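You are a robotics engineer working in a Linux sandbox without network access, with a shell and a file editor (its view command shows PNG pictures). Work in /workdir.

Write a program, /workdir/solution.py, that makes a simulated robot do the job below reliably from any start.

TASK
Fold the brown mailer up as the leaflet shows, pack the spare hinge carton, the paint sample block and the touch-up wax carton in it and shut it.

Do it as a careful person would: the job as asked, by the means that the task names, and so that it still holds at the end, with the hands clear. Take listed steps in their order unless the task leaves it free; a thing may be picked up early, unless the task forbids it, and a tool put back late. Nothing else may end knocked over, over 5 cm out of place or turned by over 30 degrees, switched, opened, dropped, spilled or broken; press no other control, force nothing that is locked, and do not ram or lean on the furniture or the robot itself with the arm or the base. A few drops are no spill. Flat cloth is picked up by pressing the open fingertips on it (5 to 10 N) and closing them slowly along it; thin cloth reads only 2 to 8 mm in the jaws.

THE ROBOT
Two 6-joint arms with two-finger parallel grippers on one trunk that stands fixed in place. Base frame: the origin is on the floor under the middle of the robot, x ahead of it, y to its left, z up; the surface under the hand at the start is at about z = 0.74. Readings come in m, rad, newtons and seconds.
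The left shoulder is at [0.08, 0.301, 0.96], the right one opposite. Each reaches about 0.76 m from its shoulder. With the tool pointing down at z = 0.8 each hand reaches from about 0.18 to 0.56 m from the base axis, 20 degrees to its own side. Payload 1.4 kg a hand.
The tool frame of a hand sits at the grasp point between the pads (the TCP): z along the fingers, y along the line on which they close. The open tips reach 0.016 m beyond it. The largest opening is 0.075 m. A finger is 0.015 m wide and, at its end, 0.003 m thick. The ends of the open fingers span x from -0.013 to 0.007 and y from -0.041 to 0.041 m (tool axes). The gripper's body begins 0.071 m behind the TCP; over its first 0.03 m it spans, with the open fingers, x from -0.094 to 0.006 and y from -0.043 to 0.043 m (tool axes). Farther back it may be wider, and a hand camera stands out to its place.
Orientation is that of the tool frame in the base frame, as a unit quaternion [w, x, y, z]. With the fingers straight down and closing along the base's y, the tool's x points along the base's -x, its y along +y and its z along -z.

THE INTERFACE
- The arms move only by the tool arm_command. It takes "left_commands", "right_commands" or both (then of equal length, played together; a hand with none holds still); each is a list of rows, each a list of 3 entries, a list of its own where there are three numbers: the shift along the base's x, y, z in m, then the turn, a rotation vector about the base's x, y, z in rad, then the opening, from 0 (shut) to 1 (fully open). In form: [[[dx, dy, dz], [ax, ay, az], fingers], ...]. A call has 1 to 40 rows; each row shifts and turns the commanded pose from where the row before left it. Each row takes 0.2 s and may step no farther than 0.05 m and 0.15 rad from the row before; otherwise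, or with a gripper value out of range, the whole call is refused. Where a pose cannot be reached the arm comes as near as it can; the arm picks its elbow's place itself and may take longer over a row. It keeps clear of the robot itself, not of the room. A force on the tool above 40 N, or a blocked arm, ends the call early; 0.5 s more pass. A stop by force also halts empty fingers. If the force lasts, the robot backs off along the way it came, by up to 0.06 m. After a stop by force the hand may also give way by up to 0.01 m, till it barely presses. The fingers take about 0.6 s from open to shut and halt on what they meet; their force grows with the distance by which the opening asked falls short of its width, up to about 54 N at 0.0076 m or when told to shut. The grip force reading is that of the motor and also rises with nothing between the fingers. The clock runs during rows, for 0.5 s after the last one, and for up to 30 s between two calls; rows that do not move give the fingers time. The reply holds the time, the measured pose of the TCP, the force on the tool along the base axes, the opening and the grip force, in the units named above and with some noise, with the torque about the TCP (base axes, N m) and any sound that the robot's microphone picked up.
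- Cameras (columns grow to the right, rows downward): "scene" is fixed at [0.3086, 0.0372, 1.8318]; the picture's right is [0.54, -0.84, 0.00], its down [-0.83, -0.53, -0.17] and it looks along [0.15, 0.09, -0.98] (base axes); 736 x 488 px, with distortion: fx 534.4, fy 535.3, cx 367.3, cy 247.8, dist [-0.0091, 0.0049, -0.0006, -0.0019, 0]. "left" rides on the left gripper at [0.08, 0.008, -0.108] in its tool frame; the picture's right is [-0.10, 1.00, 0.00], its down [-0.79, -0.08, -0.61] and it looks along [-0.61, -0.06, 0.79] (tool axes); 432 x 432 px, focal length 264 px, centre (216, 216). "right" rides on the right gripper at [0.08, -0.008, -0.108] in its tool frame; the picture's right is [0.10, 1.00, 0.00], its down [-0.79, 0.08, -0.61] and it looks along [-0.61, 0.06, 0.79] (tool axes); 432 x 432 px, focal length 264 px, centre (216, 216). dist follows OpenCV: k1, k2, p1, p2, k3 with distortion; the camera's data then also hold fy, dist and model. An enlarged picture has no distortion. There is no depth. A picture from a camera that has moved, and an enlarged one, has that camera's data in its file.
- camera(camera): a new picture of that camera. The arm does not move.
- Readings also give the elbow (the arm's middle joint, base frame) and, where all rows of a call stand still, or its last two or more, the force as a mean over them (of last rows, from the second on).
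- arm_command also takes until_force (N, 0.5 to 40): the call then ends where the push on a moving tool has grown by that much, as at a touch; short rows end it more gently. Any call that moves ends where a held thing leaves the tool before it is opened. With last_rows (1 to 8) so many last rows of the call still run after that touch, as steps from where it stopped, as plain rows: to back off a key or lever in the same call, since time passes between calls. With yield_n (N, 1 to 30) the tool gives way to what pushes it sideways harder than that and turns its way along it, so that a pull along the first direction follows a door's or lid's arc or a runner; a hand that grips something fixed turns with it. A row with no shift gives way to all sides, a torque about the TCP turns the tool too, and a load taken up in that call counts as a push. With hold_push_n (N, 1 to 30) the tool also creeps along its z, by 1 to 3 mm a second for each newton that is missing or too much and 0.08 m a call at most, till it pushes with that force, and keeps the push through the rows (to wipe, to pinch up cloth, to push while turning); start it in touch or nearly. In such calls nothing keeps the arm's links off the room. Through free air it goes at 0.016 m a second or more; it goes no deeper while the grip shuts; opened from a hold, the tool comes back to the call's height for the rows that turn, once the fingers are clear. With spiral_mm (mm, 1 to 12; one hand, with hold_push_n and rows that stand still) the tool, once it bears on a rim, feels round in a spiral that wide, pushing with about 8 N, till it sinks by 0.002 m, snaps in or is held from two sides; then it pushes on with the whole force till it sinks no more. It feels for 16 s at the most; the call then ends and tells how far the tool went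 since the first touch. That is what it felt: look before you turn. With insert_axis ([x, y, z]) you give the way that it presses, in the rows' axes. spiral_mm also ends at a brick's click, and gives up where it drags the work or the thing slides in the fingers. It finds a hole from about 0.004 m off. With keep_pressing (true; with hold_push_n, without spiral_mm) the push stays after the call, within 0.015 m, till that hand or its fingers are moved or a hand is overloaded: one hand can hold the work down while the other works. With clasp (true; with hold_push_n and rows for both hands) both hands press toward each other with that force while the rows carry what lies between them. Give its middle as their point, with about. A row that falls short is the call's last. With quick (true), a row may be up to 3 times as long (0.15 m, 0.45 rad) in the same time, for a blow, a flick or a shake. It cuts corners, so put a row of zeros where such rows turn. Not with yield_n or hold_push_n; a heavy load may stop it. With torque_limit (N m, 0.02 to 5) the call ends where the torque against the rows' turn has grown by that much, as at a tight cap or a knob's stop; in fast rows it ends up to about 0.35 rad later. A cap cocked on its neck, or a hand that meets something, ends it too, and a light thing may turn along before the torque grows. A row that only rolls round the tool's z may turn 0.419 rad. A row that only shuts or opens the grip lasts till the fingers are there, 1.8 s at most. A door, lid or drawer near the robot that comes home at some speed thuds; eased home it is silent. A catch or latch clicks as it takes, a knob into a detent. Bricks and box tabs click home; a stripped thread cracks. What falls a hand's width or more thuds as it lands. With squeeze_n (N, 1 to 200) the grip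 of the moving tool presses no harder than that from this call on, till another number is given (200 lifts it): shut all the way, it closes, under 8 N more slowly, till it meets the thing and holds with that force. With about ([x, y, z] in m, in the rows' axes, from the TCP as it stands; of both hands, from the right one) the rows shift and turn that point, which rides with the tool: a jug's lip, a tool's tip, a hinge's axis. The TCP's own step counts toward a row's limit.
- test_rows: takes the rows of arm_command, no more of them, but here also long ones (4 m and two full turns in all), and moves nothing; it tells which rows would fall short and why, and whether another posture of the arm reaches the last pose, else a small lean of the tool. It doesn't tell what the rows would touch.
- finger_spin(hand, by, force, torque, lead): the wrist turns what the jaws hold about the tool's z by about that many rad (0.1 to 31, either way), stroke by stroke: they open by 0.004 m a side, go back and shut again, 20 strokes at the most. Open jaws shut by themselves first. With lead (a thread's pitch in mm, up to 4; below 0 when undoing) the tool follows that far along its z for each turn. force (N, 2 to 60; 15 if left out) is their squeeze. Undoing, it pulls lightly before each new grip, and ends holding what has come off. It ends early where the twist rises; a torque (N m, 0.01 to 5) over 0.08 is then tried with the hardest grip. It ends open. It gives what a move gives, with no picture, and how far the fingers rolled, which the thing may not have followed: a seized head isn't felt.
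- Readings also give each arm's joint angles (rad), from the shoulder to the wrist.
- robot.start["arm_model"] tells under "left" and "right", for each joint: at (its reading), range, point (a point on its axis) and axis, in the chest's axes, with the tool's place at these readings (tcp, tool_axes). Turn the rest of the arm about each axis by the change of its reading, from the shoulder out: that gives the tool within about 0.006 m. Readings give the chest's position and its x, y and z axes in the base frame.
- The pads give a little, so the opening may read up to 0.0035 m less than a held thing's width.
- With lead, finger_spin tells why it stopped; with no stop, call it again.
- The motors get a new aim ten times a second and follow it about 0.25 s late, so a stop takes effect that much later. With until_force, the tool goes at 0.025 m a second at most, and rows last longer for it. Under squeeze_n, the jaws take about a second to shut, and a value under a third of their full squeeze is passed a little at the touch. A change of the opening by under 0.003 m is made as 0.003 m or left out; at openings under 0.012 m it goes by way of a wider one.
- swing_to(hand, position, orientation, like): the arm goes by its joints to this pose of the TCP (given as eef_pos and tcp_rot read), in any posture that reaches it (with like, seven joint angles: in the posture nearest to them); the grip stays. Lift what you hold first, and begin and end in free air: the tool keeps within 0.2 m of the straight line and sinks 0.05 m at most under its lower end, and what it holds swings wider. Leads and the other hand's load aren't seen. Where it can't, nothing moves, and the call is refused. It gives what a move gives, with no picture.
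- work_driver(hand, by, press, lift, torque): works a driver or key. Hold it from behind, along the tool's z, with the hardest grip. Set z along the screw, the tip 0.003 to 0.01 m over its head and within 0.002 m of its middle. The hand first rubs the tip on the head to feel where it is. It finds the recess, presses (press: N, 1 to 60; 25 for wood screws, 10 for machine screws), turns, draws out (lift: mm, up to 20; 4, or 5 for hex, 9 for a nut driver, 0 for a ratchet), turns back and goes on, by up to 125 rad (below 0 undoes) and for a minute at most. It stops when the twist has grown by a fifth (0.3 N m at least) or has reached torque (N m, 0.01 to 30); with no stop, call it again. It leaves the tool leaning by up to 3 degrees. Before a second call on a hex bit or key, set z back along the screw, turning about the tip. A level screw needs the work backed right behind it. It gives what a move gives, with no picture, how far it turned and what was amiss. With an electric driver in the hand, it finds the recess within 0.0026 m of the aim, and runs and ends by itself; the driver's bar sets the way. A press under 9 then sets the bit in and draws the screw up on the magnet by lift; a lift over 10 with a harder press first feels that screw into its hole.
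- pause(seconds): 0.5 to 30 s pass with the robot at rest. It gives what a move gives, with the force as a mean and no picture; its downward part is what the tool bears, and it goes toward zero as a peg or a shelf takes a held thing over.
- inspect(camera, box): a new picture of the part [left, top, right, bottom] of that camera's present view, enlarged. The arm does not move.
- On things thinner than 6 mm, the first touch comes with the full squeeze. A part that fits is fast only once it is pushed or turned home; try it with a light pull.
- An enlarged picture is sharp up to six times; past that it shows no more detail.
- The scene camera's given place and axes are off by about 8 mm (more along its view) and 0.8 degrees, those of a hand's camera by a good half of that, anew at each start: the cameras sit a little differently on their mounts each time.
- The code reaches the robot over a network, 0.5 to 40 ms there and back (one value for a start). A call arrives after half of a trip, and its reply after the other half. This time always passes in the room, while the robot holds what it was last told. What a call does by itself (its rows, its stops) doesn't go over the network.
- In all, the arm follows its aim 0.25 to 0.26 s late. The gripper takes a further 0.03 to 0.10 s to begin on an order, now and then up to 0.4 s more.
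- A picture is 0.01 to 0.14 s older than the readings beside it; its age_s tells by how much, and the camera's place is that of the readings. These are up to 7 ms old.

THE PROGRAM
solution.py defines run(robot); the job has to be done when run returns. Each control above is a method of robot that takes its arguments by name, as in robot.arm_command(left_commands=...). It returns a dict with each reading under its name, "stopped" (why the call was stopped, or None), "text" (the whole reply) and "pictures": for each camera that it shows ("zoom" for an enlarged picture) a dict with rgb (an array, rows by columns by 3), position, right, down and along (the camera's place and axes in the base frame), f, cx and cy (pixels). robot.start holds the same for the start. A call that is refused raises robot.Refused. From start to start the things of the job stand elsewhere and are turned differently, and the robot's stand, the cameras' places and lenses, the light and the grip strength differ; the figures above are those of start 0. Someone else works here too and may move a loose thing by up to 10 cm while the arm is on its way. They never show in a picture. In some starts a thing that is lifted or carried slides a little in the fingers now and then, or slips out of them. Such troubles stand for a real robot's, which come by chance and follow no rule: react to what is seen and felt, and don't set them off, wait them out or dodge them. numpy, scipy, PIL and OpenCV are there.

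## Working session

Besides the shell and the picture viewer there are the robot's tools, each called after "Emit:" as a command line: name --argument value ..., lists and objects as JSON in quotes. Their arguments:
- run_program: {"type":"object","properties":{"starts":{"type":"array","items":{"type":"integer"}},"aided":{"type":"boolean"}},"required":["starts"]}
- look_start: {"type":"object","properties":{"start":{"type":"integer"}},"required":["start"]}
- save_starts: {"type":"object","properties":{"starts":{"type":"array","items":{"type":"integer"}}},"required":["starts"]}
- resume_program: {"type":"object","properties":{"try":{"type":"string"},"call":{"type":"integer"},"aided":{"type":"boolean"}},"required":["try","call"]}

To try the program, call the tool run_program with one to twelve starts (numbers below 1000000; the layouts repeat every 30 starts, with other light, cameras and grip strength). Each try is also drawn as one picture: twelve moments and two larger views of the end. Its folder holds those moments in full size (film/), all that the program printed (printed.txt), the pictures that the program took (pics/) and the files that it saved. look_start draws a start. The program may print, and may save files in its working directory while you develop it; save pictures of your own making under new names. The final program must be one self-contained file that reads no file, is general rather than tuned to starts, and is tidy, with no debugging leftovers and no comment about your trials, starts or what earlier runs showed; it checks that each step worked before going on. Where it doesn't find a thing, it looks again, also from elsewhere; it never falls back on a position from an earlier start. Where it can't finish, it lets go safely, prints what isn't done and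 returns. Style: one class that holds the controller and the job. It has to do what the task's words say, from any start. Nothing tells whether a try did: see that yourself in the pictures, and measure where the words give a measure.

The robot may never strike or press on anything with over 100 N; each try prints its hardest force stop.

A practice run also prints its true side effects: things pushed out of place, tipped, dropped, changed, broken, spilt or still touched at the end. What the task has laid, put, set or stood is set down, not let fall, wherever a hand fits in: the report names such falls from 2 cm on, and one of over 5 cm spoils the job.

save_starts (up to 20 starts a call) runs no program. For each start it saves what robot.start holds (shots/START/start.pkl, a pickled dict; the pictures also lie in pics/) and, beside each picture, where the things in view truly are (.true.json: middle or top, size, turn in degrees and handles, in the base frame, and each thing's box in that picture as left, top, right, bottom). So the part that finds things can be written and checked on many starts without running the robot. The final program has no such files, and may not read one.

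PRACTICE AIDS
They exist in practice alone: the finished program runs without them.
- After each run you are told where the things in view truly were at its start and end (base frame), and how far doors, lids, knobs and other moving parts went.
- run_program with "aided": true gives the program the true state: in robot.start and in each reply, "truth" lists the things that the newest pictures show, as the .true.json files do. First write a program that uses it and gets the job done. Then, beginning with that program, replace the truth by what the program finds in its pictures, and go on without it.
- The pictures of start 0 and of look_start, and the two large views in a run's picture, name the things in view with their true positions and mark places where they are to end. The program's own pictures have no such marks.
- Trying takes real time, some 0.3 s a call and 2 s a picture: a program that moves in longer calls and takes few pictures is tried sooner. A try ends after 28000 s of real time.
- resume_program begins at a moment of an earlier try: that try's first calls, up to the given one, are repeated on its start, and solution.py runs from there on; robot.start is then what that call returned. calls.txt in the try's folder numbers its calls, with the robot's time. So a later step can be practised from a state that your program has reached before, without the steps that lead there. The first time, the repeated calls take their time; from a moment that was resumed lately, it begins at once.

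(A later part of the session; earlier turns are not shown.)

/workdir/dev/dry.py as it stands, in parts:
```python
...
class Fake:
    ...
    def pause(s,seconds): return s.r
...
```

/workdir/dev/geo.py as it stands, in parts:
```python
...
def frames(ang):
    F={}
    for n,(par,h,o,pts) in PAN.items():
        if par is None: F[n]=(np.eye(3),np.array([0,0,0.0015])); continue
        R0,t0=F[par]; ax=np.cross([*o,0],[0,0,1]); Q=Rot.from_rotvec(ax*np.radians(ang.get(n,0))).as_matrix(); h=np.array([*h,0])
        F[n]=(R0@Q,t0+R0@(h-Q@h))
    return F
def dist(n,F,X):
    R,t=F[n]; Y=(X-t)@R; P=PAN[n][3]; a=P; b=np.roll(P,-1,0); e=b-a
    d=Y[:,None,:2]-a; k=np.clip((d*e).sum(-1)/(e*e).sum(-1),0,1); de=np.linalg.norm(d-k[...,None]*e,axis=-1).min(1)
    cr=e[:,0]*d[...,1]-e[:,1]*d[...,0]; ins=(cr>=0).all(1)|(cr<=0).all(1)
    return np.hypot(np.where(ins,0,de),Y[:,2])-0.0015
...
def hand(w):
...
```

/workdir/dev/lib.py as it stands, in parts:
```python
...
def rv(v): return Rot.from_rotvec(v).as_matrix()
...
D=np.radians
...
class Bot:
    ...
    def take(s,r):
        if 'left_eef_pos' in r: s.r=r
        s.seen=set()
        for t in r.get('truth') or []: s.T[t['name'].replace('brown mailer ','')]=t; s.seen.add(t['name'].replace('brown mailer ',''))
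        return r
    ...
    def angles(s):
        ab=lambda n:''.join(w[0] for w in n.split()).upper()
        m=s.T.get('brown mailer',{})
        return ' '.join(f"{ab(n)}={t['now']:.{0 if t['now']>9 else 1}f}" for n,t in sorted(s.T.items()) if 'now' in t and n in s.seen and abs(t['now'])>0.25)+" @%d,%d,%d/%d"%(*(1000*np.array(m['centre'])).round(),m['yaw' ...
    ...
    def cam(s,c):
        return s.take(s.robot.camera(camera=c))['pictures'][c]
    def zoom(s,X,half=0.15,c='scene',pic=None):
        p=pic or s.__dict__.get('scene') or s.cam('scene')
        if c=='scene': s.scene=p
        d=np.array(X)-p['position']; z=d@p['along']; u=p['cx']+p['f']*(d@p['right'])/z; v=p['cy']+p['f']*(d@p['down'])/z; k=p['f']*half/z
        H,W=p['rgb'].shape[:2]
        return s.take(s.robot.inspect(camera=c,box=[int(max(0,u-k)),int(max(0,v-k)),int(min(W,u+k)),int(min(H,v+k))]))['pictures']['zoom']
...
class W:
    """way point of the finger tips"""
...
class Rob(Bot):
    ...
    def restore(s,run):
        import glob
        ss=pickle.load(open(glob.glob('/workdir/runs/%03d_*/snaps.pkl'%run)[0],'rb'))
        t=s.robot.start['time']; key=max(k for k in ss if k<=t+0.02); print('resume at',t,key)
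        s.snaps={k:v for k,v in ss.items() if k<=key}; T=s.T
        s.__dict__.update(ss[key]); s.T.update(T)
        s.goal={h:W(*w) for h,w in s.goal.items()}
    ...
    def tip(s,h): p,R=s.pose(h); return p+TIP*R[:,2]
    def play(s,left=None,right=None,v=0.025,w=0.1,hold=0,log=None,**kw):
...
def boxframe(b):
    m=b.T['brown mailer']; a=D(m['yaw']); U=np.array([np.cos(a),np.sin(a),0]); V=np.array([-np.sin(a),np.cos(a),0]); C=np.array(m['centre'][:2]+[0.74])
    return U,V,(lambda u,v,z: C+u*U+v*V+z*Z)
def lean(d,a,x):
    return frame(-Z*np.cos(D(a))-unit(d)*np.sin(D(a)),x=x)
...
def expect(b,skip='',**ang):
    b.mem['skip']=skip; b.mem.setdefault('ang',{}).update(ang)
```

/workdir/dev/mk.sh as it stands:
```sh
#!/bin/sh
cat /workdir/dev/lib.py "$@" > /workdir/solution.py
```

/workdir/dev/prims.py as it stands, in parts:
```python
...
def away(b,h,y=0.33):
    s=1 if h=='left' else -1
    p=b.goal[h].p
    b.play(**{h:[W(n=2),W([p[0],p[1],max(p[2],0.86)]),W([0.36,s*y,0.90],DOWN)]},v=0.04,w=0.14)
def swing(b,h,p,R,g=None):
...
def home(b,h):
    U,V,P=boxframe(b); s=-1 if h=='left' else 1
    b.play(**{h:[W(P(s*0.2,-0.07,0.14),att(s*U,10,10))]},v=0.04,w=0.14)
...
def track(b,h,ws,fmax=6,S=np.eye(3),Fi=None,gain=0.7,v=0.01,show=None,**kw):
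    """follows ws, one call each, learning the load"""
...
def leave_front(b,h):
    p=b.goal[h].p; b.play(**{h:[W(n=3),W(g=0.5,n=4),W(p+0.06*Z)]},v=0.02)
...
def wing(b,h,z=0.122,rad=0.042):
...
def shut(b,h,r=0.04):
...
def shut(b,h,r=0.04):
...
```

Emit:
resume_program --try "095_start16" --call 295 --aided true

```text
start 16: the program ran to its end; ended at 735 s after 92 calls; force stops 0; side effects: spares left dust is still touched; picture: runs/102_start16/film.png
truly, at the start (base frame, m): brown mailer middle [0.429, -0.071, 0.741], turned 0.0 degrees; spare hinge carton middle [0.408, 0.501, 0.75], turned -63.0 degrees; brown mailer inside top [0.429, -0.067, 0.743], turned 0.0 degrees; paint sample block middle [0.252, 0.528, 0.748], turned -93.0 degrees; touch-up wax carton middle [0.399, -0.301, 0.749], turned 15.0 degrees; brown mailer left wall top middle [0.257, -0.071, 0.741], turned to 0.0 degrees (shut 90.0, open 0.0); brown mailer left outer wall middle [0.293, -0.071, 0.741], turned to 0.0 degrees (shut 90.0, open 0.0); brown mailer left inner wall middle [0.222, -0.071, 0.741], turned to 0.0 degrees (shut 90.0, open 0.0); brown mailer left back ear middle [0.301, 0.021, 0.741], turned to 0.0 degrees (shut 90.0, open 0.0); brown mailer left front ear middle [0.302, -0.164, 0.741], turned to -0.0 degrees (shut 90.0, open 0.0); brown mailer back wall middle [0.429, 0.023, 0.741], turned to -0.0 degrees (shut 90.0, open 0.0); brown mailer left lid wing middle [0.312, 0.116, 0.741], turned to 0.0 degrees (shut 90.0, open 0.0); brown mailer front wall middle [0.429, -0.165, 0.741], turned to 0.0 degrees (shut 90.0, open 0.0); brown mailer lid middle [0.429, 0.115, 0.741], turned to -0.0 degrees (shut 90.0, open 0.0); brown mailer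 right outer wall middle [0.565, -0.071, 0.741], turned to 0.0 degrees (shut 90.0, open 0.0); brown mailer right back ear middle [0.556, 0.022, 0.741], turned to 0.0 degrees (shut 90.0, open 0.0)
truly, at the end (base frame, m): brown mailer middle [0.393, -0.063, 0.741], turned -95.0 degrees; spare hinge carton middle [0.387, -0.116, 0.753], turned -178.0 degrees; brown mailer inside top [0.397, -0.063, 0.743], turned -95.0 degrees; paint sample block middle [0.4, -0.006, 0.751], turned 175.0 degrees; touch-up wax carton middle [0.297, -0.364, 0.749], turned 9.0 degrees; brown mailer front wall middle [0.332, -0.058, 0.774], turned to 89.2 degrees (shut 90.0, open 0.0); brown mailer left wall top middle [0.401, 0.037, 0.806], turned to 93.4 degrees (shut 90.0, open 0.0); brown mailer left lid wing middle [0.461, 0.048, 0.867], turned to 3.5 degrees (shut 90.0, open 0.0); brown mailer left inner wall middle [0.401, 0.033, 0.774], turned to 86.0 degrees (shut 90.0, open 0.0); brown mailer left outer wall middle [0.402, 0.04, 0.774], turned to 89.6 degrees (shut 90.0, open 0.0); brown mailer left front ear middle [0.367, 0.039, 0.773], turned to 89.5 degrees (shut 90.0, open 0.0); brown mailer lid middle [0.454, -0.068, 0.866], turned to 0.3 degrees (shut 90.0, open 0.0); brown mailer right wall top middle [0.385, -0.163, 0.806], turned to 93.0 degrees (shut 90.0, open 0.0); brown mailer tuck flap middle [0.424, -0.066, 0.931], turned to 79.3 degrees (shut 90.0, open 0.0); brown mailer right inner wall middle [0.386, -0.159, 0.774], turned to 86.3 degrees (shut 90.0, open 0.0); brown mailer right outer wall middle [0.385, -0.166, 0.774], turned to 89.6 degrees (shut 90.0, open 0.0)
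truly, parts that move: brown mailer left wall top turns from 90 (shut) to 0 (open) degrees: 0 at the start, 0 to 93.6 on the way, 93.4 at the end; brown mailer left outer wall turns from 90 (shut) to 0 (open) degrees: 0 at the start, 0 to 89.6 on the way, 89.6 at the end; brown mailer left inner wall turns from 90 (shut) to 0 (open) degrees: 0 at the start, 0 to 86 on the way, 86 at the end; brown mailer left back ear turns from 90 (shut) to 0 (open) degrees: 0 at the start, 0 to 89.6 on the way, 89.6 at the end; brown mailer left front ear turns from 90 (shut) to 0 (open) degrees: -0 at the start, -0 to 89.6 on the way, 89.5 at the end; brown mailer back wall turns from 90 (shut) to 0 (open) degrees: -0 at the start, -0 to 91.2 on the way, 90.6 at the end; brown mailer left lid wing turns from 90 (shut) to 0 (open) degrees: 0 at the start, 0 to 18.7 on the way, 3.5 at the end; brown mailer front wall turns from 90 (shut) to 0 (open) degrees: 0 at the start, 0 to 90.6 on the way, 89.2 at the end
59.9] r: e[-4  3 -5] F[ 3 -1 -2] BW=91 FW=89 LFE=90 LIW=86 LOW=90 LWT=94 L=2.1 RLW=5.9 ROW=90 RWT=93 @409,-3,744/-90 t2
   [-11   0  -7] [0. 0. 0.] 0
[ 0.5874 -0.8291  1.9804]
hold[677.6] r: e[-3  6 -3] F[ 2  1 17] w2.4 BW=91 FW=89 LOW=90 LWT=94 RBE=90 RIW=86 RLW=5.8 ROW=90 RWT=93 @408,-5,742/-93
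at[683.2] l: e[-5  2 -8] F[ 5  2 -1] BW=91 FW=89 LBE=90 LWT=94 RBE=90 RIW=86 RLW=5.8 ROW=90 RWT=93 @408,-5,742/-93
   [-6  0 -9] [-1.4  0.1  0. ] 0 0
   [-9 -2 -8] [-2.8 -0.7  0.6] 7 0
   [-2 -1 -4] [-1.5 -1.4  1.1] 8 0
   [1 0 1] [-0.9 -1.8  1.5] 10 0
   [ 4 -1  3] [-0.3 -2.3  1.4] 10 0
   [8 1 6] [-0.  -2.4  1.3] 13 0
   [12  4  7] [ 0.  -2.7  0.9] 12 16
   [14  6  7] [-0.3 -3.2  0.4] 14 16
   [13  6  7] [-0.7 -3.9 -0.2] 15 16
   [9 3 5] [-1.1 -4.4 -0.8] 17 17
   [ 3 -2  4] [-1.4 -4.2 -1.2] 19 17
pinch[696.1] l: e[ 5 -1  3] F[-4  0  1] FW=89 LBE=90 LIW=86 LLW=7.0 LWT=94 L=8.1 RBE=90 RIW=86 ROW=90 RWT=93 TF=79 @407,-6,742/-92 t1
back[697.9] l: e[7 0 2] F[-3 -1  1] FW=90 LBE=90 LIW=86 LLW=9.0 LOW=90 LWT=94 L=13 RBE=90 RIW=86 ROW=90 RWT=93 @402,-3,743/-90 t1
off[699.8] l: e[ 2 -2 -4] F[ 2  1 -2] BW=91 FW=89 LLW=6.2 LOW=90 LWT=94 L=4.4 RBE=90 RIW=86 RLW=5.8 ROW=90 RWT=93 @403,-3,742/-90
LBE=90 LIW=86 LLW=6.2 LOW=90 LWT=94 RBE=90 RIW=86 RLW=5.8 ROW=90 RWT=93 TF=78 @403,-3,741/-90
   [-7  0 -3] [0. 0. 0.] 5 86
   [-4  1 -3] [ 0.4 -0.  -0.9] 13 93
   [-1  1  0] [ 0.8 -0.3 -1. ] 20 94
   [-1  1  3] [ 1.4 -0.5 -1.3] 33 96
   [ 0 -1 -2] [ 2.3 -0.2 -1.8] 8 98
   [-1 -3 -4] [ 2.2 -0.4 -1. ] 4 85
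IKtight None right -1 0.195
   r [ 2 -2 -1] [ 2.  -0.5 -0.2]   l [-12   5  -8] [-1.  -0.5 -1.1] 4  79 [0.399, -0.062]
   r [ 3 -2  0] [ 2.6 -0.6 -0. ]   l [-7  3 -6] [-0.3 -0.7 -0.4] 4  79 [0.399, -0.062]
   r [10  2  7] [ 3.1 -0.3  0.3]   l [-2  0 -4] [ 0.  -0.7  0.2] 2  79 [0.399, -0.062]
   r [ 8 -1  5] [ 2.6 -0.7  1.1]   l [ 2 -1  0] [ 0.1 -0.4  0.8] 2  79 [0.399, -0.062]
   r [9 2 8] [ 2.  -0.5  1.3]   l [-1  0 -1] [ 0.1 -0.3  0.8] 2  79 [0.399, -0.062]
   r [6 1 6] [ 1.5 -0.4  1.3]   l [-1  0  0] [ 0.2 -0.3  0.9] 2  79 [0.399, -0.062]
   r [3 1 3] [1.4 0.  0.7]   l [ 4 -1  4] [ 0.4 -0.3  0.8] 2  79 [0.399, -0.062]
   r [8 5 9] [ 1.1 -0.   0.8]   l [11 -2  8] [ 0.4 -0.5  0.1] 1  79 [0.399, -0.062]
BW=91 FW=89 LFE=90 LIW=86 LLW=5.3 LOW=90 LWT=93 L=0.6 RIW=86 RWT=93 TF=79 @399,-62,741/-93
IKtight off right -1 0.18
NOTE {'right hand out of reach, approached as far as the arm can': "row 8 (row 8: the arm would meet the robot's body; short by 0.005 m and 0.0 rad)"}
STOP None
halted
```

```bash
cd /workdir
cat >> dev/prims.py <<'EOF'
def flap(b,h,top=82,back=58,rad=0.036):
    U,V,P=boxframe(b); s=-1 if h=='left' else 1; d=s*U; La=b.T['lid']['now']; I=np.interp
    H=P(s*0.03,0.0625,0.0663); R0=lean(d,22,d)
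    def Q(a,l,g=None,out=0,T=0,ah=None):
        Ra=rv(U*D(a)); Rl=rv(U*D(l)); R=rv(U*D(a if ah is None else ah))@R0
        return W(H+Rl@(0.12*Z)+Ra@(rad*Z)-out*R[:,2],R,g,F=T*Rl@V)
    expect(b,'TF'); w=Q(La,La,0.6,0.045,ah=28)
    swing(b,h,w.p-0.03*V+0.02*d,w.R,0.6); b.play(**{h:[w,Q(La,La,0.6,ah=28)]},v=0.02,hold=1,log='at')
    b.play(**{h:[W(g=0,n=6)]},squeeze_n=30,log='pinch'); expect(b,'TF L RLW LLW')
    track(b,h,[Q(25+k*(top-25),La+k*(-back-La),T=4.5*min(1,4*k)) for k in np.linspace(0,1,11)[1:]],fmax=7,gain=0.5,show=['tuck flap','lid',h+' lid wing']); b.cam(h)
    b.take(b.robot.pause(seconds=10)); print(b.angles())
    b.play(**{h:[Q(75,-40,T=3),Q(62,-20,T=1)]},w=0.1,v=0.015)
    b.play(**{h:[Q(70,-8,ah=58)]},w=0.1,v=0.015,hold=2,squeeze_n=10,log='up')
    w=Q(74,-8,0.5,ah=58)
    b.play(**{h:[W(w.p,g=0.5,n=3),W(w.p-0.06*w.R[:,2])]},w=0.1,hold=1,log='off'); expect(b,'',TF=80,L=-10)
def hold_front(b,h,f=12,u=0.062):
    U,V,P=boxframe(b); s=-1 if h=='left' else 1; d=s*U
    R=rv(U*D(4))@lean(d,25,d); p=P(s*u,-0.0625,0.047)
    swing(b,h,p+0.06*Z,R,0.6)
    Fi=track(b,h,[W(p+0.035*Z)],v=0.02)
    b.play(**{h:[W(p,F=Fi),W(g=0,F=Fi,n=6),W(F=Fi-f*Z,n=3)]},v=0.015,squeeze_n=35,log='hold')
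EOF
cat > dev/k9.py <<'EOF'
def main(robot):
    b=Rob(robot); b.restore(95); U,V,P=boxframe(b); L,R='left','right'
    hold_front(b,R); wing(b,L); leave_front(b,R); home(b,R); home(b,L)
    hold_front(b,L); wing(b,R); flap(b,R); leave_front(b,L); away(b,L)
    b.cam('scene'); print(b.angles()); shut(b,R)
    away(b,R); away(b,L); b.take(robot.pause(seconds=20))
    b.cam('scene'); b.zoom(P(0,0,0.03),0.25); print(b.angles())
EOF
sed -i 's/W(p-0.015\*V+0.04\*Z+0.05\*d)\]},v=0.01,hold=3,log=.off.)/W(p-0.012*V+0.06*Z+0.04*d)]},v=0.01,hold=3,log="off")/' dev/prims.py
sh dev/mk.sh dev/prims.py dev/k9.py;  python3 dev/dry.py 16 589.7 | grep -v "fing/L=\|tip/L="
```

```text
99
lines;
IK~ hold r.tip/FW=0@4 r.fing/FW=0@4 r.plate/FW=0@4 of 12
IK~ leave_front:784 r.tip/FW=0@1 r.fing/FW=0@1 r.plate/FW=0@1 of 10
IK~ hold l.tip/FW=0@4 l.fing/FW=0@4 l.plate/FW=0@4 of 12
IK~ at l.r/=20@5 of 5
IK~ pinch l.r/=26@1 of 6
IK~ track:666 l.r/=22@1 of 1
IK~ track:666 l.r/=13@1 of 1
IK~ track:666 l.r/=3@2 of 2
IK~ track:666 l.r/=2@1 of 2
IK~ track:666 l.r/=2@2 of 2
IK~ track:666 l.r/=4@1 of 2
IK~ track:666 l.r/=4@2 of 2
IK~ track:666 l.r/=2@1 of 2
IK~ track:666 l.r/=2@1 of 2
IK~ track:666 l.r/=10@1 of 2
IK~ flap:930 l.r/=1@3 of 6
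IK~ up l.r/=7@1 of 2
IK~ off l.r/=11@1 of 6
IK~ leave_front:784 l.tip/FW=0@1 l.fing/FW=0@1 l.plate/FW=0@1 l.r/=23@10 of 10
IK~ away:239 l.r/=18@3 of 15
IK~ track2:885 r.tip/FW=2@1 r.fing/FW=5@1 of 1
IK~ track2:885 r.tip/FW=0@1 r.fing/FW=3@1 of 1
IKtight off right -1 0.193
IK~ off r.tip/FW=0@1 r.fing/FW=4@1 of 12
IKtight None right -1 0.193
| last: ['IKtight None', ' @413,0,741/']
```

```bash
cd /workdir; sed -i 's/R=rv(U\*D(4))@lean(d,25,d); p=P(s\*u,-0.0625,0.047)/R=rv(U*D(4))@lean(d,48,d); p=P(s*0.052,-0.0625,0.045)/; s/H=P(s\*0.03,0.0625,0.0663); R0=lean(d,22,d)/H=P(s*0.03,0.0625,0.0663); R0=lean(d,27,d)/' dev/prims.py
sh dev/mk.sh dev/prims.py dev/k9.py;  python3 dev/dry.py 16 589.7 | grep -v "fing/L=\|tip/L=\|FW"; sed -i "s/expect(b,'TF L RLW LLW')\$/expect(b,'TF L RLW LLW')/" dev/prims.py
cat > /tmp/c.py <<'EOF'
import sys; sys.path.insert(0,'/workdir'); sys.path.insert(0,'/workdir/dev')
from solution import *; import geo
for u,la in((0.03,27),(0.025,22),(0.02,27)):
  R0=lean(np.array([1.,0,0]),la,np.array([1.,0,0])); U=np.array([1.,0,0])
  out=[]
  for a,l in((40,-10),(60,-30),(72,-45),(82,-58)):
    F=geo.frames(dict(FW=90,BW=90,L=l,TF=a-l,RLW=88,LLW=88,ROW=90,LOW=90,RWT=93,LWT=93,RIW=86,LIW=86,RFE=90,LFE=90,RBE=90,LBE=90))
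    p=np.array([u,0.0625,0.0663])+rv(U*D(l))@(0.12*Z)+rv(U*D(a))@(0.036*Z); R=rv(U*D(a))@R0
    H=geo.hand(0.003); out.append({n:int(1000*min(geo.dist(n,F,p-0.016*R[:,2]+v@R.T).min() for v in H.values())) for n in('RLW','LLW','L','BW')})
  print(u,la,out)
EOF
python3 /tmp/c.py
```

```text
83
lines;
IKtight off right -1 0.193
IKtight None right -1 0.193
| last: ['IKtight None', ' @413,0,741/']
0.03 27 [{'RLW': 64, 'LLW': 121, 'L': 31, 'BW': 139}, {'RLW': 41, 'LLW': 108, 'L': 30, 'BW': 118}, {'RLW': 31, 'LLW': 100, 'L': 25, 'BW': 81}, {'RLW': 19, 'LLW': 93, 'L': 15, 'BW': 35}]
0.025 22 [{'RLW': 69, 'LLW': 116, 'L': 31, 'BW': 139}, {'RLW': 50, 'LLW': 98, 'L': 31, 'BW': 119}, {'RLW': 41, 'LLW': 88, 'L': 25, 'BW': 84}, {'RLW': 31, 'LLW': 79, 'L': 16, 'BW': 37}]
0.02 27 [{'RLW': 73, 'LLW': 111, 'L': 31, 'BW': 139}, {'RLW': 50, 'LLW': 98, 'L': 30, 'BW': 118}, {'RLW': 39, 'LLW': 91, 'L': 25, 'BW': 81}, {'RLW': 28, 'LLW': 84, 'L': 15, 'BW': 35}]
```

Emit:
resume_program --try "095_start16" --call 295 --aided true

```text
start 16: the program ran to its end; ended at 676 s after 48 calls; force stops 0; side effects: spares front is still touched; spares flap is still touched; picture: runs/103_start16/film.png
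truly, at the start (base frame, m): brown mailer middle [0.429, -0.071, 0.741], turned 0.0 degrees; spare hinge carton middle [0.408, 0.501, 0.75], turned -63.0 degrees; brown mailer inside top [0.429, -0.067, 0.743], turned 0.0 degrees; paint sample block middle [0.252, 0.528, 0.748], turned -93.0 degrees; touch-up wax carton middle [0.399, -0.301, 0.749], turned 15.0 degrees; brown mailer left wall top middle [0.257, -0.071, 0.741], turned to 0.0 degrees (shut 90.0, open 0.0); brown mailer left outer wall middle [0.293, -0.071, 0.741], turned to 0.0 degrees (shut 90.0, open 0.0); brown mailer left inner wall middle [0.222, -0.071, 0.741], turned to 0.0 degrees (shut 90.0, open 0.0); brown mailer left back ear middle [0.301, 0.021, 0.741], turned to 0.0 degrees (shut 90.0, open 0.0); brown mailer left front ear middle [0.302, -0.164, 0.741], turned to -0.0 degrees (shut 90.0, open 0.0); brown mailer back wall middle [0.429, 0.023, 0.741], turned to -0.0 degrees (shut 90.0, open 0.0); brown mailer left lid wing middle [0.312, 0.116, 0.741], turned to 0.0 degrees (shut 90.0, open 0.0); brown mailer front wall middle [0.429, -0.165, 0.741], turned to 0.0 degrees (shut 90.0, open 0.0); brown mailer lid middle [0.429, 0.115, 0.741], turned to -0.0 degrees (shut 90.0, open 0.0); brown mailer right outer wall middle [0.565, -0.071, 0.741], turned to 0.0 degrees (shut 90.0, open 0.0); brown mailer right back ear middle [0.556, 0.022, 0.741], turned to 0.0 degrees (shut 90.0, open 0.0)
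truly, at the end (base frame, m): brown mailer middle [0.403, -0.003, 0.741], turned -88.0 degrees; spare hinge carton middle [0.404, -0.057, 0.753], turned -171.0 degrees; brown mailer inside top [0.407, -0.003, 0.743], turned -88.0 degrees; paint sample block middle [0.403, 0.055, 0.751], turned 180.0 degrees; touch-up wax carton middle [0.297, -0.364, 0.749], turned 9.0 degrees; brown mailer left front ear middle [0.365, 0.096, 0.773], turned to 89.5 degrees (shut 90.0, open 0.0); brown mailer tuck flap middle [0.454, -0.001, 0.955], turned to 1.3 degrees (shut 90.0, open 0.0); brown mailer left wall top middle [0.399, 0.097, 0.806], turned to 93.5 degrees (shut 90.0, open 0.0); brown mailer left inner wall middle [0.4, 0.093, 0.774], turned to 85.9 degrees (shut 90.0, open 0.0); brown mailer front wall middle [0.34, -0.005, 0.774], turned to 88.4 degrees (shut 90.0, open 0.0); brown mailer left outer wall middle [0.399, 0.101, 0.774], turned to 89.6 degrees (shut 90.0, open 0.0); brown mailer left back ear middle [0.433, 0.098, 0.773], turned to 89.5 degrees (shut 90.0, open 0.0); brown mailer lid middle [0.46, -0.001, 0.866], turned to 3.0 degrees (shut 90.0, open 0.0); brown mailer right lid wing middle [0.461, -0.117, 0.867], turned to 6.9 degrees (shut 90.0, open 0.0); brown mailer left lid wing middle [0.454, 0.115, 0.867], turned to 5.3 degrees (shut 90.0, open 0.0); brown mailer back wall middle [0.464, -0.001, 0.774], turned to 90.4 degrees (shut 90.0, open 0.0)
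truly, parts that move: brown mailer left wall top turns from 90 (shut) to 0 (open) degrees: 0 at the start, 0 to 93.6 on the way, 93.5 at the end; brown mailer left outer wall turns from 90 (shut) to 0 (open) degrees: 0 at the start, 0 to 89.6 on the way, 89.6 at the end; brown mailer left inner wall turns from 90 (shut) to 0 (open) degrees: 0 at the start, 0 to 85.9 on the way, 85.9 at the end; brown mailer left back ear turns from 90 (shut) to 0 (open) degrees: 0 at the start, 0 to 89.5 on the way, 89.5 at the end; brown mailer left front ear turns from 90 (shut) to 0 (open) degrees: -0 at the start, -0 to 89.5 on the way, 89.5 at the end; brown mailer back wall turns from 90 (shut) to 0 (open) degrees: -0 at the start, -0 to 91.2 on the way, 90.4 at the end; brown mailer left lid wing turns from 90 (shut) to 0 (open) degrees: 0 at the start, 0 to 18 on the way, 5.3 at the end; brown mailer front wall turns from 90 (shut) to 0 (open) degrees: 0 at the start, 0 to 91.1 on the way, 88.4 at the end
] r: e[-1  6  1] F[ 0  0 16] w2.7 BW=89 FW=90 LIW=86 LOW=90 LWT=94 L=-1.9 RBE=90 RIW=86 RLW=-0.4 ROW=90 RWT=93 @413,-1,741/-91
at[605.1] l: e[-6  2 -7] F[ 5  2 -2] BW=89 FW=90 LOW=90 LWT=94 L=-1.9 RBE=90 RIW=86 RLW=-0.4 ROW=90 RWT=93 @413,-1,742/-91
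   [-7  0 -9] [-1.4  0.   0. ] 2 -2
   [-6 -1 -7] [-2.6 -0.9  0.6] 7 -2
   [-2 -1 -2] [-1.6 -1.5  1.1] 10 -2
   [1 0 1] [-1.  -2.   1.4] 13 -2
   [5 1 3] [-0.3 -2.6  1.3] 14 -2
   [8 1 6] [-0.1 -3.   1.1] 13 15
   [9 1 6] [-0.  -3.2  0.8] 12 19
   [9 3 6] [-0.1 -3.2  0.4] 14 21
   [7 1 6] [-0.  -3.3 -0.1] 16 20
   [8 1 5] [-0.  -2.9 -0.5] 17 17
   [7 3 3] [-0.3 -2.3 -0.8] 18 14
pinch[618.0] l: e[8 2 2] F[-2  1  1] w11.6 FW=91 LIW=86 LLW=10 LOW=90 LWT=94 L=7.5 RBE=90 RIW=86 ROW=90 RWT=93 TF=-1.1 @411,-1,742/-90
back[619.8] l: e[8 0 3] F[-2 -2  1] FW=91 LIW=86 LLW=10 LOW=90 LWT=94 L=12 RBE=90 RIW=86 RLW=-0.4 ROW=90 RWT=94 @408,1,742/-88 t1
off[621.8] l: e[ 4  2 -5] F[ 1  1 -1] BW=91 FW=91 LLW=5.3 LOW=90 LWT=94 L=2.6 RBE=90 RIW=86 RLW=-0.4 ROW=90 RWT=94 @409,0,742/-89
hold[640.1] l: e[-2  0 -2] F[-2  2 17] w2.7 BW=91 FW=89 LIW=86 LLW=5.3 LOW=90 LWT=94 L=2.0 RIW=86 RLW=-0.4 ROW=90 RWT=94 @405,-1,742/-88 t1
at[645.7] r: e[-10   3  -8] F[ 5 -1 -1] BW=91 FW=89 LIW=86 LLW=5.3 LOW=90 LWT=94 L=2.0 RBE=90 RLW=-0.4 ROW=90 RWT=94 @405,-1,742/-88 t1
   [-11   4 -11] [-1.4 -0.   0. ] -0 2
   [-11   4  -8] [-2.3  0.1  0.9] 6 2
   [-5  4 -5] [-0.9  0.3  1.5] 8 2
   [ 0  0 -1] [0.1 0.2 2. ] 10 2
   [3 0 4] [0.8 0.9 2. ] 12 2
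   [8 0 6] [1.2 1.2 1.8] 13 10
   [10 -2  6] [1.2 1.2 1.5] 14 13
   [10 -2  6] [1.  1.3 1.1] 16 14
   [ 9 -1  5] [0.8 1.2 0.7] 18 15
   [9 0 5] [0.4 0.6 0.5] 19 12
   [ 5 -3  3] [-0.2 -0.6  0.5] 20 10
pinch[658.5] r: e[ 1  2 -1] F[-3 -2  1] FW=90 LIW=86 LOW=90 LWT=94 L=5.7 RBE=90 RIW=86 RLW=11 ROW=90 RWT=94 TF=-1.0 @404,-2,743/-88 t2
back[660.3] r: e[3 3 0] F[-2  1  1] FW=91 LIW=86 LLW=5.3 LOW=90 LWT=94 L=8.7 RBE=90 RIW=86 RLW=11 ROW=90 RWT=94 @400,-5,746/-90 t4
off[662.2] r: e[-4  2 -5] F[ 2  0 -2] BW=91 FW=89 LIW=86 LLW=5.3 LOW=90 LWT=94 L=2.6 RIW=86 RLW=6.9 ROW=90 RWT=94 @400,-5,742/-90 t1
at[670.4] r: e[ 20 -12  25] F[-1 -6  5] BW=90 FW=88 LIW=86 LLW=5.3 LOW=90 LWT=94 L=-10.4 RIW=86 RLW=6.9 RWT=94 TF=-1.3 @402,-3,741/-88
(held-stop at 3 of 6 )
pinch[675.4] r: e[17  7 24] F[-2 -2  4] BW=90 FW=88 LIW=86 LLW=5.3 LOW=90 LWT=94 L=2.8 RIW=86 RLW=6.9 RWT=94 TF=1.3 @403,-3,741/-88
blocked [-0.0197 -0.0077 -0.0314] BW=90 FW=88 LIW=86 LLW=5.3 LOW=90 LWT=94 L=3.0 RIW=86 RLW=6.9 RWT=94 TF=1.3 @403,-3,741/-88
halted
```

```bash
cd /workdir
cat >> dev/prims.py <<'EOF'
def wing(b,h,z=0.125,rad=0.040):
    U,V,P=boxframe(b); s=-1 if h=='left' else 1; d=s*U; La=b.T['lid']['now']; I=np.interp
    H=P(s*0.092,0.0625,0.0663); R=lean(d,55,-d); name='LR'[s>0]+'LW'; show=[h+' lid wing','lid']
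    def G(a,g,out=0):
        Ra=rv(-s*Z*D(a)); return W(H+rv(U*D(La))@(0.062*Z+Ra@(0.024*d))-out*Ra@R[:,2],Ra@R,g)
    def Q(a,T,gap=0):
        c,k=np.cos(D(a)),np.sin(D(a)); r=c*d-k*V; t=-c*V-k*d; l=I(a,[20,45,80,140],[La,La+6,La+2,La-6])
        w=0.055 if a<90 else 0.013+rad*k
        return W(H+rv(U*D(l))@((z-0.0663)*Z+rad*r)-(0.004+gap)*t+V*(w/2+0.0015),R,w/0.075,F=T*t)
    expect(b,name); w=G(0,0.6,0.06)
    swing(b,h,w.p+0.04*d-0.05*V,R,0.6); b.play(**{h:[w,G(0,0.6)]},v=0.02,hold=1,log='at')
    b.play(**{h:[W(g=0,n=6)]},squeeze_n=30,log='pinch')
    track(b,h,[G(a,0) for a in(15,30,45,58,68)],fmax=4,gain=0.5,show=show)
    b.play(**{h:[G(30,0),G(30,0.5),W(n=2),G(30,0.5,0.06)]},v=0.02,log='twisted')
    w=Q(20,0,0.025); b.play(**{h:[W(w.p+0.05*d,w.R,w.g),w]},v=0.03,log='at')
    track(b,h,[Q(a,4*min(1,(a-15)/35)) for a in range(20,151,13)],fmax=6,gain=0.5,show=show)
    b.play(**{h:[W(H+rv(U*D(La))@((z-0.0663)*Z-0.037*d-0.003*V),g=0,n=5)]},squeeze_n=15,hold=2,log='pinch')
    b.play(**{h:[Q(a,0) for a in(150,120,90,75)]},v=0.015,log='back'); p=b.goal[h].p
    b.play(**{h:[W(p+0.09*d),W(p+0.12*d-0.1*V)]},v=0.03,log='off'); expect(b,'',**{name:90})
EOF
sed -i "s/w=Q(La,La,0.6,0.045,ah=28)/w=Q(La,La,0.6,0.045,ah=28); w.p=w.p+0.0*Z/" dev/prims.py
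sh dev/mk.sh dev/prims.py dev/k9.py;  python3 dev/dry.py 16 589.7 | grep -v "fing/L=\|tip/L=\|FW"
```

```text
8
lines;
IKtight None left -0.01 5
IK None left 0.003 [0.0442 0.5574 2.0424 0.1357 0.6744 2.0595] [0.4715 0.1152 0.8685] [ 0.212  -0.7912 -0.5736]
halted
| last: ['IK None left', 'halted']
```

```bash
cd /workdir; python3 - <<'EOF'
s=open('dev/prims.py').read()
i=s.rindex('def wing(')
a,t=s[:i],s[i:]
t=t.replace("Ra=rv(-s*Z*D(a)); return W(H+rv(U*D(La))@(0.062*Z+Ra@(0.024*d))-out*Ra@R[:,2],Ra@R,g)","Ra=rv(-s*Z*D(a)); R1=Ra@lean(d,45,d); return W(H+rv(U*D(La))@(0.078*Z+Ra@(0.028*d))-out*R1[:,2],R1,g)")
t=t.replace("swing(b,h,w.p+0.04*d-0.05*V,R,0.6)","swing(b,h,w.p+0.04*d-0.05*V,w.R,0.6)").replace("for a in(15,30,45,58,68)","for a in(15,30,45,60,75)")
t=t.replace("w=Q(20,0,0.025); b.play(**{h:[W(w.p+0.05*d,w.R,w.g),w]},v=0.03,log='at')","p=b.goal[h].p; b.play(**{h:W(p+0.05*d)}); w=Q(20,0,0.025); swing(b,h,w.p+0.08*d,w.R,w.g); b.play(**{h:w},v=0.03,log='at')")
open('dev/prims.py','w').write(a+t)
EOF
sh dev/mk.sh dev/prims.py dev/k9.py;  python3 dev/dry.py 16 589.7 | grep -v "fing/L=\|tip/L=\|FW"
```

```text
99
lines;
IKtight off right -1 0.193
IKtight None right -1 0.193
| last: ['IKtight None', ' @413,0,741/']
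```

```bash
cd /workdir; python3 - <<'EOF'
s=open('dev/prims.py').read()
i=s.rindex('def flap(')
a,t=s[:i],s[i:]
t=t.replace("w=Q(La,La,0.6,0.045,ah=28); w.p=w.p+0.0*Z","w=Q(La,La,0.9,ah=28)")
t=t.replace("swing(b,h,w.p-0.03*V+0.02*d,w.R,0.6); b.play(**{h:[w,Q(La,La,0.6,ah=28)]},v=0.02,hold=1,log='at')","swing(b,h,w.p-0.06*V+0.05*Z,w.R,0.9); Fi=track(b,h,[W(w.p+0.05*Z-0.01*V),W(w.p+0.04*Z)],v=0.02); b.play(**{h:W(w.p,F=Fi)},v=0.02,hold=1,log='at')")
open('dev/prims.py','w').write(a+t)
EOF
sh dev/mk.sh dev/prims.py dev/k9.py;  python3 dev/dry.py 16 589.7 | grep -v "fing/L=\|tip/L=\|FW"
```

```text
99
lines;
IKtight off right -1 0.193
IKtight None right -1 0.193
| last: ['IKtight None', ' @413,0,741/']
```

Emit:
resume_program --try "095_start16" --call 295 --aided true

```text
start 16: the program ran to its end; ended at 773 s after 106 calls; force stops 0; side effects: spares flap is still touched; picture: runs/104_start16/film.png
truly, at the start (base frame, m): brown mailer middle [0.429, -0.071, 0.741], turned 0.0 degrees; spare hinge carton middle [0.408, 0.501, 0.75], turned -63.0 degrees; brown mailer inside top [0.429, -0.067, 0.743], turned 0.0 degrees; paint sample block middle [0.252, 0.528, 0.748], turned -93.0 degrees; touch-up wax carton middle [0.399, -0.301, 0.749], turned 15.0 degrees; brown mailer left wall top middle [0.257, -0.071, 0.741], turned to 0.0 degrees (shut 90.0, open 0.0); brown mailer left outer wall middle [0.293, -0.071, 0.741], turned to 0.0 degrees (shut 90.0, open 0.0); brown mailer left inner wall middle [0.222, -0.071, 0.741], turned to 0.0 degrees (shut 90.0, open 0.0); brown mailer left back ear middle [0.301, 0.021, 0.741], turned to 0.0 degrees (shut 90.0, open 0.0); brown mailer left front ear middle [0.302, -0.164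, 0.741], turned to -0.0 degrees (shut 90.0, open 0.0); brown mailer back wall middle [0.429, 0.023, 0.741], turned to -0.0 degrees (shut 90.0, open 0.0); brown mailer left lid wing middle [0.312, 0.116, 0.741], turned to 0.0 degrees (shut 90.0, open 0.0); brown mailer front wall middle [0.429, -0.165, 0.741], turned to 0.0 degrees (shut 90.0, open 0.0); brown mailer lid middle [0.429, 0.115, 0.741], turned to -0.0 degrees (shut 90.0, open 0.0); brown mailer right outer wall middle [0.565, -0.071, 0.741], turned to 0.0 degrees (shut 90.0, open 0.0); brown mailer right back ear middle [0.556, 0.022, 0.741], turned to 0.0 degrees (shut 90.0, open 0.0)
truly, at the end (base frame, m): brown mailer middle [0.396, -0.015, 0.741], turned -95.0 degrees; spare hinge carton middle [0.39, -0.068, 0.753], turned -178.0 degrees; brown mailer inside top [0.4, -0.015, 0.743], turned -95.0 degrees; paint sample block middle [0.401, 0.044, 0.751], turned 174.0 degrees; touch-up wax carton middle [0.297, -0.364, 0.749], turned 9.0 degrees; brown mailer left wall top middle [0.405, 0.085, 0.806], turned to 93.4 degrees (shut 90.0, open 0.0); brown mailer right front ear middle [0.353, -0.111, 0.773], turned to 89.5 degrees (shut 90.0, open 0.0); brown mailer front wall middle [0.335, -0.009, 0.774], turned to 89.2 degrees (shut 90.0, open 0.0); brown mailer right wall top middle [0.387, -0.114, 0.806], turned to 93.2 degrees (shut 90.0, open 0.0); brown mailer right inner wall middle [0.388, -0.111, 0.774], turned to 86.1 degrees (shut 90.0, open 0.0); brown mailer right outer wall middle [0.387, -0.118, 0.774], turned to 89.6 degrees (shut 90.0, open 0.0); brown mailer left inner wall middle [0.405, 0.081, 0.774], turned to 85.9 degrees (shut 90.0, open 0.0); brown mailer left outer wall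 middle [0.405, 0.089, 0.774], turned to 89.6 degrees (shut 90.0, open 0.0); brown mailer lid middle [0.484, -0.022, 0.86], turned to -26.8 degrees (shut 90.0, open 0.0); brown mailer left front ear middle [0.371, 0.088, 0.773], turned to 89.5 degrees (shut 90.0, open 0.0); brown mailer left lid wing middle [0.482, 0.09, 0.867], turned to 34.5 degrees (shut 90.0, open 0.0)
truly, parts that move: brown mailer left wall top turns from 90 (shut) to 0 (open) degrees: 0 at the start, 0 to 93.6 on the way, 93.4 at the end; brown mailer left outer wall turns from 90 (shut) to 0 (open) degrees: 0 at the start, 0 to 89.6 on the way, 89.6 at the end; brown mailer left inner wall turns from 90 (shut) to 0 (open) degrees: 0 at the start, 0 to 85.9 on the way, 85.9 at the end; brown mailer left back ear turns from 90 (shut) to 0 (open) degrees: 0 at the start, 0 to 0 on the way, 0 at the end; brown mailer left front ear turns from 90 (shut) to 0 (open) degrees: -0 at the start, -0 to 89.5 on the way, 89.5 at the end; brown mailer back wall turns from 90 (shut) to 0 (open) degrees: -0 at the start, -0 to 91.2 on the way, 90.3 at the end; brown mailer left lid wing turns from 90 (shut) to 0 (open) degrees: 0 at the start, 0 to 72.7 on the way, 34.5 at the end; brown mailer front wall turns from 90 (shut) to 0 (open) degrees: 0 at the start, 0 to 91 on the way, 89.2 at the end
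702.8] r: e[-5  2 -6] F[ 1  0 -2] BW=91 FW=89 LIW=86 LLW=35 LOW=90 LWT=94 L=2.3 RIW=86 RLW=35 ROW=90 RWT=93 @406,-5,743/-90 t1
at[712.2] r: e[-1  3  2] F[0 0 2] BW=91 FW=89 LIW=86 LLW=35 LOW=90 LWT=94 L=2.3 RIW=86 RLW=35 RWT=93 TF=-0.9 @406,-5,742/-90 t1
pinch[714.0] r: e[-3  3 -4] F[ 1 -1  2] w27.9 BW=91 FW=89 LIW=86 LLW=35 LOW=90 LWT=94 L=2.4 RIW=86 RLW=35 RWT=93 TF=-0.6 @406,-5,742/-90 t1
   [-5  2 -6] [ 1.8  0.  -0.1] 17 6 35
   [-4  0  0] [ 3.7 -0.3 -0.2] 28 2 35
   [0 0 5] [ 5.4 -0.1 -1.3] 42 -5 35
   [3 0 7] [ 5.9  0.3 -2.5] 57 -11 35
   [ 5  0 11] [ 5.9  0.5 -3.5] 70 -17 35
   [ 6  0 14] [ 5.9  0.8 -4.6] 83 -23 35
   [ 5  1 17] [ 5.9  1.2 -5.8] 96 -29 35
   [ 6  1 17] [ 6.3  1.6 -7.2] 110 -38 35
   [ 6 -1 17] [ 5.4  1.5 -7.5] 123 -47 35
   [ 8  1 11] [ 4.3  1.6 -7.8] 139 -61 35
BW=91 FW=88 LIW=86 LLW=34 LOW=90 LWT=93 L=-61.2 RBE=90 RLW=35 RWT=93 TF=140 @405,-6,741/-90
up[738.0] r: e[ 6 -1 16] F[4 0 1] w2.7 BW=91 FW=89 LIW=86 LLW=34 LOW=90 LWT=93 L=-6.9 RBE=90 RLW=35 RWT=93 TF=62 @403,-7,742/-91
off[740.0] r: e[-6  2 -2] F[ 3  2 -1] BW=91 FW=89 LIW=86 LLW=34 LOW=90 LWT=93 L=-20.4 RIW=86 RLW=35 RWT=93 TF=84 @403,-7,742/-91
BW=91 FW=89 LLW=34 LWT=93 L=-20.5 RBE=90 RIW=86 RLW=35 ROW=90 RWT=93 TF=84 @403,-7,741/-91
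   [-7 -1 -7] [0. 0. 0.] -20 84
   [-7 -2 -9] [ 0.2 -0.2 -0.4] -20 84
   [-4 -1 -7] [ 0.6 -0.5  0.1] -20 84
   [-1 -3 -4] [ 1.  -0.9  0.6] -20 84
   [ 3 -1  2] [ 1.1 -1.   1.5] -20 84
   [ 3 -1  1] [ 1.3 -0.8  1.5] -20 84
IKtight None right -1 0.193
   r [3 1 3] [ 1.1 -0.7  1.7]   l [-4  5 -5] [-1.1 -0.1 -1.2] -27  116 [0.403, -0.008]
   r [5 0 4] [ 1.9 -0.8  1.4]   l [-4  4 -5] [-0.9 -0.4 -0.9] -27  117 [0.403, -0.008]
   r [8 1 5] [ 2.5 -0.5  1.2]   l [-3  4 -4] [-0.7 -0.6 -0.5] -27  116 [0.403, -0.008]
   r [10  2  8] [ 2.2 -0.8  2.1]   l [ 0  2 -1] [-0.4 -0.9 -0.3] -26  116 [0.404, -0.009]
   r [10  3  8] [ 0.9 -1.3  3. ]   l [1 1 0] [-0.4 -1.1 -0.3] -25  119 [0.404, -0.009]
   r [5 0 4] [-0.2 -1.6  3.5]   l [3 0 2] [-0.3 -1.2 -0.5] -25  122 [0.404, -0.009]
   r [4 1 6] [-0.4 -1.4  3.3]   l [4 0 2] [-0.3 -1.3 -0.8] -25  126 [0.404, -0.009]
IKtight None right -1 0.194
   r [ 9  5 11] [ 0.4 -0.5  1.7]   l [ 8 -1  5] [-0.4 -1.5 -1.2] -25  129 [0.404, -0.01]
FW=89 LFE=90 LIW=86 LLW=34 LOW=90 LWT=93 L=-24.9 RFE=90 RIW=86 ROW=90 RWT=93 @404,-10,741/-92
IKtight off right -1 0.181
NOTE {'right hand out of reach, approached as far as the arm can': "row 9 (row 9: the arm would meet the robot's body; short by 0.003 m and 0.0 rad)"}
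STOP None
halted
```

```bash
cd /workdir; head -26 runs/104_start16/printed.txt | cut -c1-170
```

```text
resume at 589.7 589.4
hold[599.1] r: e[-1  6  1] F[ 0  0 16] w2.7 BW=89 FW=90 LIW=86 LOW=90 LWT=94 L=-1.9 RBE=90 RIW=86 RLW=-0.4 ROW=90 RWT=93 @413,-2,742/-91
at[605.5] l: e[-3  2 -2] F[0 0 2] BW=89 FW=90 LIW=86 LOW=90 LWT=94 L=-1.9 RBE=90 RIW=86 ROW=90 RWT=93 @413,-2,742/-91
pinch[608.8] l: e[ 0  2 -4] F[0 1 2] w2.4 BW=90 FW=90 LIW=86 LLW=3.0 LOW=90 LWT=94 L=-1.2 RBE=90 RIW=86 ROW=90 RWT=93 @413,-2,741/-91
   [ 0  2 -3] [0. 0. 0.] 15 -1
   [ 1  3 -2] [-0.1 -0.1  0.4] 30 -3
   [ 0  2 -1] [-0.4 -0.2  0.7] 44 -2
   [-2  1  0] [-0.4 -0.4  0.8] 59 -2
   [-2  1  1] [ 0.3 -0.8  0.1] 73 -2
twisted[618.7] l: e[ 4  1 -3] F[-1 -1 -2] BW=89 FW=90 LLW=35 LWT=94 L=-1.7 RBE=90 RIW=86 RLW=-0.4 ROW=90 RWT=93 TF=-1.2 @413,-2,741/-91
at[625.9] l: e[-7  3 -4] F[ 5  2 -1] BW=89 FW=90 LIW=86 LLW=35 LOW=90 LWT=94 RBE=90 RIW=86 RLW=-0.4 ROW=90 RWT=93 @413,-2,742/-91
   [-5  1 -7] [-0.5 -0.2  0. ] 35 -2
   [-6 -2 -4] [-1.1 -1.4  0.4] 37 -2
   [-6 -4 -4] [-1.2 -2.5  0.7] 48 0
   [-2 -4  1] [-0.3 -2.7  1.1] 55 2
   [ 2 -1  3] [ 0.5 -2.4  1.2] 59 2
   [5 0 6] [ 1.2 -2.4  1. ] 67 4
   [11  3  4] [ 1.5 -2.4  0.6] 58 10
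   [12  4  5] [ 1.1 -2.4  0.4] 36 14
   [10 -1  4] [ 0.7 -2.5  0.1] 35 16
   [9 4 4] [-0.1 -1.1  0.2] 35 12
   [6 4 3] [-0.5 -0.8  0. ] 35 10
pinch[639.0] l: e[ 4  4 -1] F[ 5  2 -1] w3.2 FW=91 LIW=86 LLW=35 LOW=90 LWT=94 L=3.7 RBE=90 RIW=86 ROW=90 RWT=93 TF=-1.1 @414,-3,742/-92
back[641.2] l: e[5 2 0] F[-3 -1  2] FW=91 LIW=86 LLW=39 LOW=90 LWT=94 L=9 RBE=90 RIW=86 RLW=-0.4 ROW=90 RWT=93 @410,-1,742/-90 t1
off[643.1] l: e[ 4 -1 -4] F[ 2  1 -1] BW=91 FW=91 LLW=35 LOW=90 LWT=94 L=2.3 RBE=90 RIW=86 RLW=-0.4 ROW=90 RWT=93 @410,-1,742/-90
hold[661.9] l: e[ 0  0 -2] F[ 1  2 17] w2.7 BW=91 FW=89 LIW=86 LLW=35 LOW=90 LWT=94 L=1.8 RIW=86 RLW=-0.4 ROW=90 RWT=93 @409,-2,742/-89
```

```bash
cd /workdir; grep -n " 6[23][0-9]\.[0-9] s" runs/104_start16/calls.txt | tr '\n' ' '; cat > dev/look.py <<'EOF'
def main(robot):
    b=Rob(robot); b.restore(104); U,V,P=boxframe(b)
    b.cam('left'); b.cam('right'); b.cam('scene'); b.zoom(P(-0.09,0.04,0.12),0.12); print(b.angles()); print((b.tip('left')-P(0,0,0))@np.array([U,V,Z]).T,b.r['left_gripper_width'])
EOF
sh dev/mk.sh dev/prims.py dev/look.py
```

```text
309:309 624.7 s arm_command 310:310 625.9 s arm_command 311:311 627.0 s arm_command 312:312 628.0 s arm_command 313:313 628.9 s arm_command 314:314 629.6 s arm_command 315:315 630.4 s arm_command 316:316 631.2 s arm_command 317:317 632.4 s arm_command 318:318 633.7 s arm_command 319:319 634.9 s arm_command 320:320 636.1 s arm_command 321:321 637.0 s arm_command 322:322 639.0 s arm_command 
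```

Emit:
resume_program --try "104_start16" --call 316 --aided true

```text
start 16: the program ran to its end; ended at 631 s after 5 calls; force stops 0; side effects: spares front is still touched; spares left dust is still touched; spares right roll is still touched; picture: runs/105_start16/film.png
truly, at the start (base frame, m): brown mailer middle [0.429, -0.071, 0.741], turned 0.0 degrees; spare hinge carton middle [0.408, 0.501, 0.75], turned -63.0 degrees; brown mailer inside top [0.429, -0.067, 0.743], turned 0.0 degrees; paint sample block middle [0.252, 0.528, 0.748], turned -93.0 degrees; touch-up wax carton middle [0.399, -0.301, 0.749], turned 15.0 degrees; brown mailer left wall top middle [0.257, -0.071, 0.741], turned to 0.0 degrees (shut 90.0, open 0.0); brown mailer left outer wall middle [0.293, -0.071, 0.741], turned to 0.0 degrees (shut 90.0, open 0.0); brown mailer left inner wall middle [0.222, -0.071, 0.741], turned to 0.0 degrees (shut 90.0, open 0.0); brown mailer left back ear middle [0.301, 0.021, 0.741], turned to 0.0 degrees (shut 90.0, open 0.0); brown mailer left front ear middle [0.302, -0.164, 0.741], turned to -0.0 degrees (shut 90.0, open 0.0); brown mailer back wall middle [0.429, 0.023, 0.741], turned to -0.0 degrees (shut 90.0, open 0.0); brown mailer left lid wing middle [0.312, 0.116, 0.741], turned to 0.0 degrees (shut 90.0, open 0.0); brown mailer front wall middle [0.429, -0.165, 0.741], turned to 0.0 degrees (shut 90.0, open 0.0); brown mailer lid middle [0.429, 0.115, 0.741], turned to -0.0 degrees (shut 90.0, open 0.0); brown mailer right outer wall middle [0.565, -0.071, 0.741], turned to 0.0 degrees (shut 90.0, open 0.0); brown mailer right back ear middle [0.556, 0.022, 0.741], turned to 0.0 degrees (shut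 90.0, open 0.0)
truly, at the end (base frame, m): brown mailer middle [0.413, -0.002, 0.742], turned -91.0 degrees; spare hinge carton middle [0.41, -0.055, 0.753], turned -174.0 degrees; brown mailer inside top [0.417, -0.002, 0.743], turned -91.0 degrees; paint sample block middle [0.415, 0.056, 0.751], turned 177.0 degrees; touch-up wax carton middle [0.297, -0.364, 0.749], turned 9.0 degrees; brown mailer left lid wing middle [0.449, 0.099, 0.865], turned to 66.9 degrees (shut 90.0, open 0.0); brown mailer right front ear middle [0.377, -0.101, 0.772], turned to 89.5 degrees (shut 90.0, open 0.0); brown mailer right wall top middle [0.411, -0.102, 0.806], turned to 93.1 degrees (shut 90.0, open 0.0); brown mailer right inner wall middle [0.411, -0.098, 0.774], turned to 86.2 degrees (shut 90.0, open 0.0); brown mailer front wall middle [0.352, -0.001, 0.774], turned to 90.5 degrees (shut 90.0, open 0.0); brown mailer right outer wall middle [0.411, -0.105, 0.774], turned to 89.6 degrees (shut 90.0, open 0.0); brown mailer right back ear middle [0.445, -0.102, 0.773], turned to 89.5 degrees (shut 90.0, open 0.0); brown mailer left wall top middle [0.415, 0.098, 0.806], turned to 93.5 degrees (shut 90.0, open 0.0); brown mailer lid middle [0.47, -0.003, 0.866], turned to 4.4 degrees (shut 90.0, open 0.0); brown mailer left outer wall middle [0.415, 0.102, 0.774], turned to 89.6 degrees (shut 90.0, open 0.0); brown mailer left inner wall middle [0.415, 0.095, 0.774], turned to 85.8 degrees (shut 90.0, open 0.0)
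truly, parts that move: brown mailer left wall top turns from 90 (shut) to 0 (open) degrees: 0 at the start, 0 to 93.6 on the way, 93.5 at the end; brown mailer left outer wall turns from 90 (shut) to 0 (open) degrees: 0 at the start, 0 to 89.6 on the way, 89.6 at the end; brown mailer left inner wall turns from 90 (shut) to 0 (open) degrees: 0 at the start, 0 to 85.8 on the way, 85.8 at the end; brown mailer left back ear turns from 90 (shut) to 0 (open) degrees: 0 at the start, 0 to 0 on the way, 0 at the end; brown mailer left front ear turns from 90 (shut) to 0 (open) degrees: -0 at the start, -0 to -0 on the way, -0 at the end; brown mailer back wall turns from 90 (shut) to 0 (open) degrees: -0 at the start, -0 to 90.2 on the way, 90.1 at the end; brown mailer left lid wing turns from 90 (shut) to 0 (open) degrees: 0 at the start, 0 to 72.7 on the way, 66.9 at the end; brown mailer front wall turns from 90 (shut) to 0 (open) degrees: 0 at the start, 0 to 90.5 on the way, 90.5 at the end
resume at 631.2 631.2
FW=90 LIW=86 LLW=67 LOW=90 LWT=94 L=4.4 RBE=90 RFE=90 RIW=86 ROW=90 RWT=93 @413,-2,742/-91
[-0.0997  0.0578  0.1311] 0.0553
```

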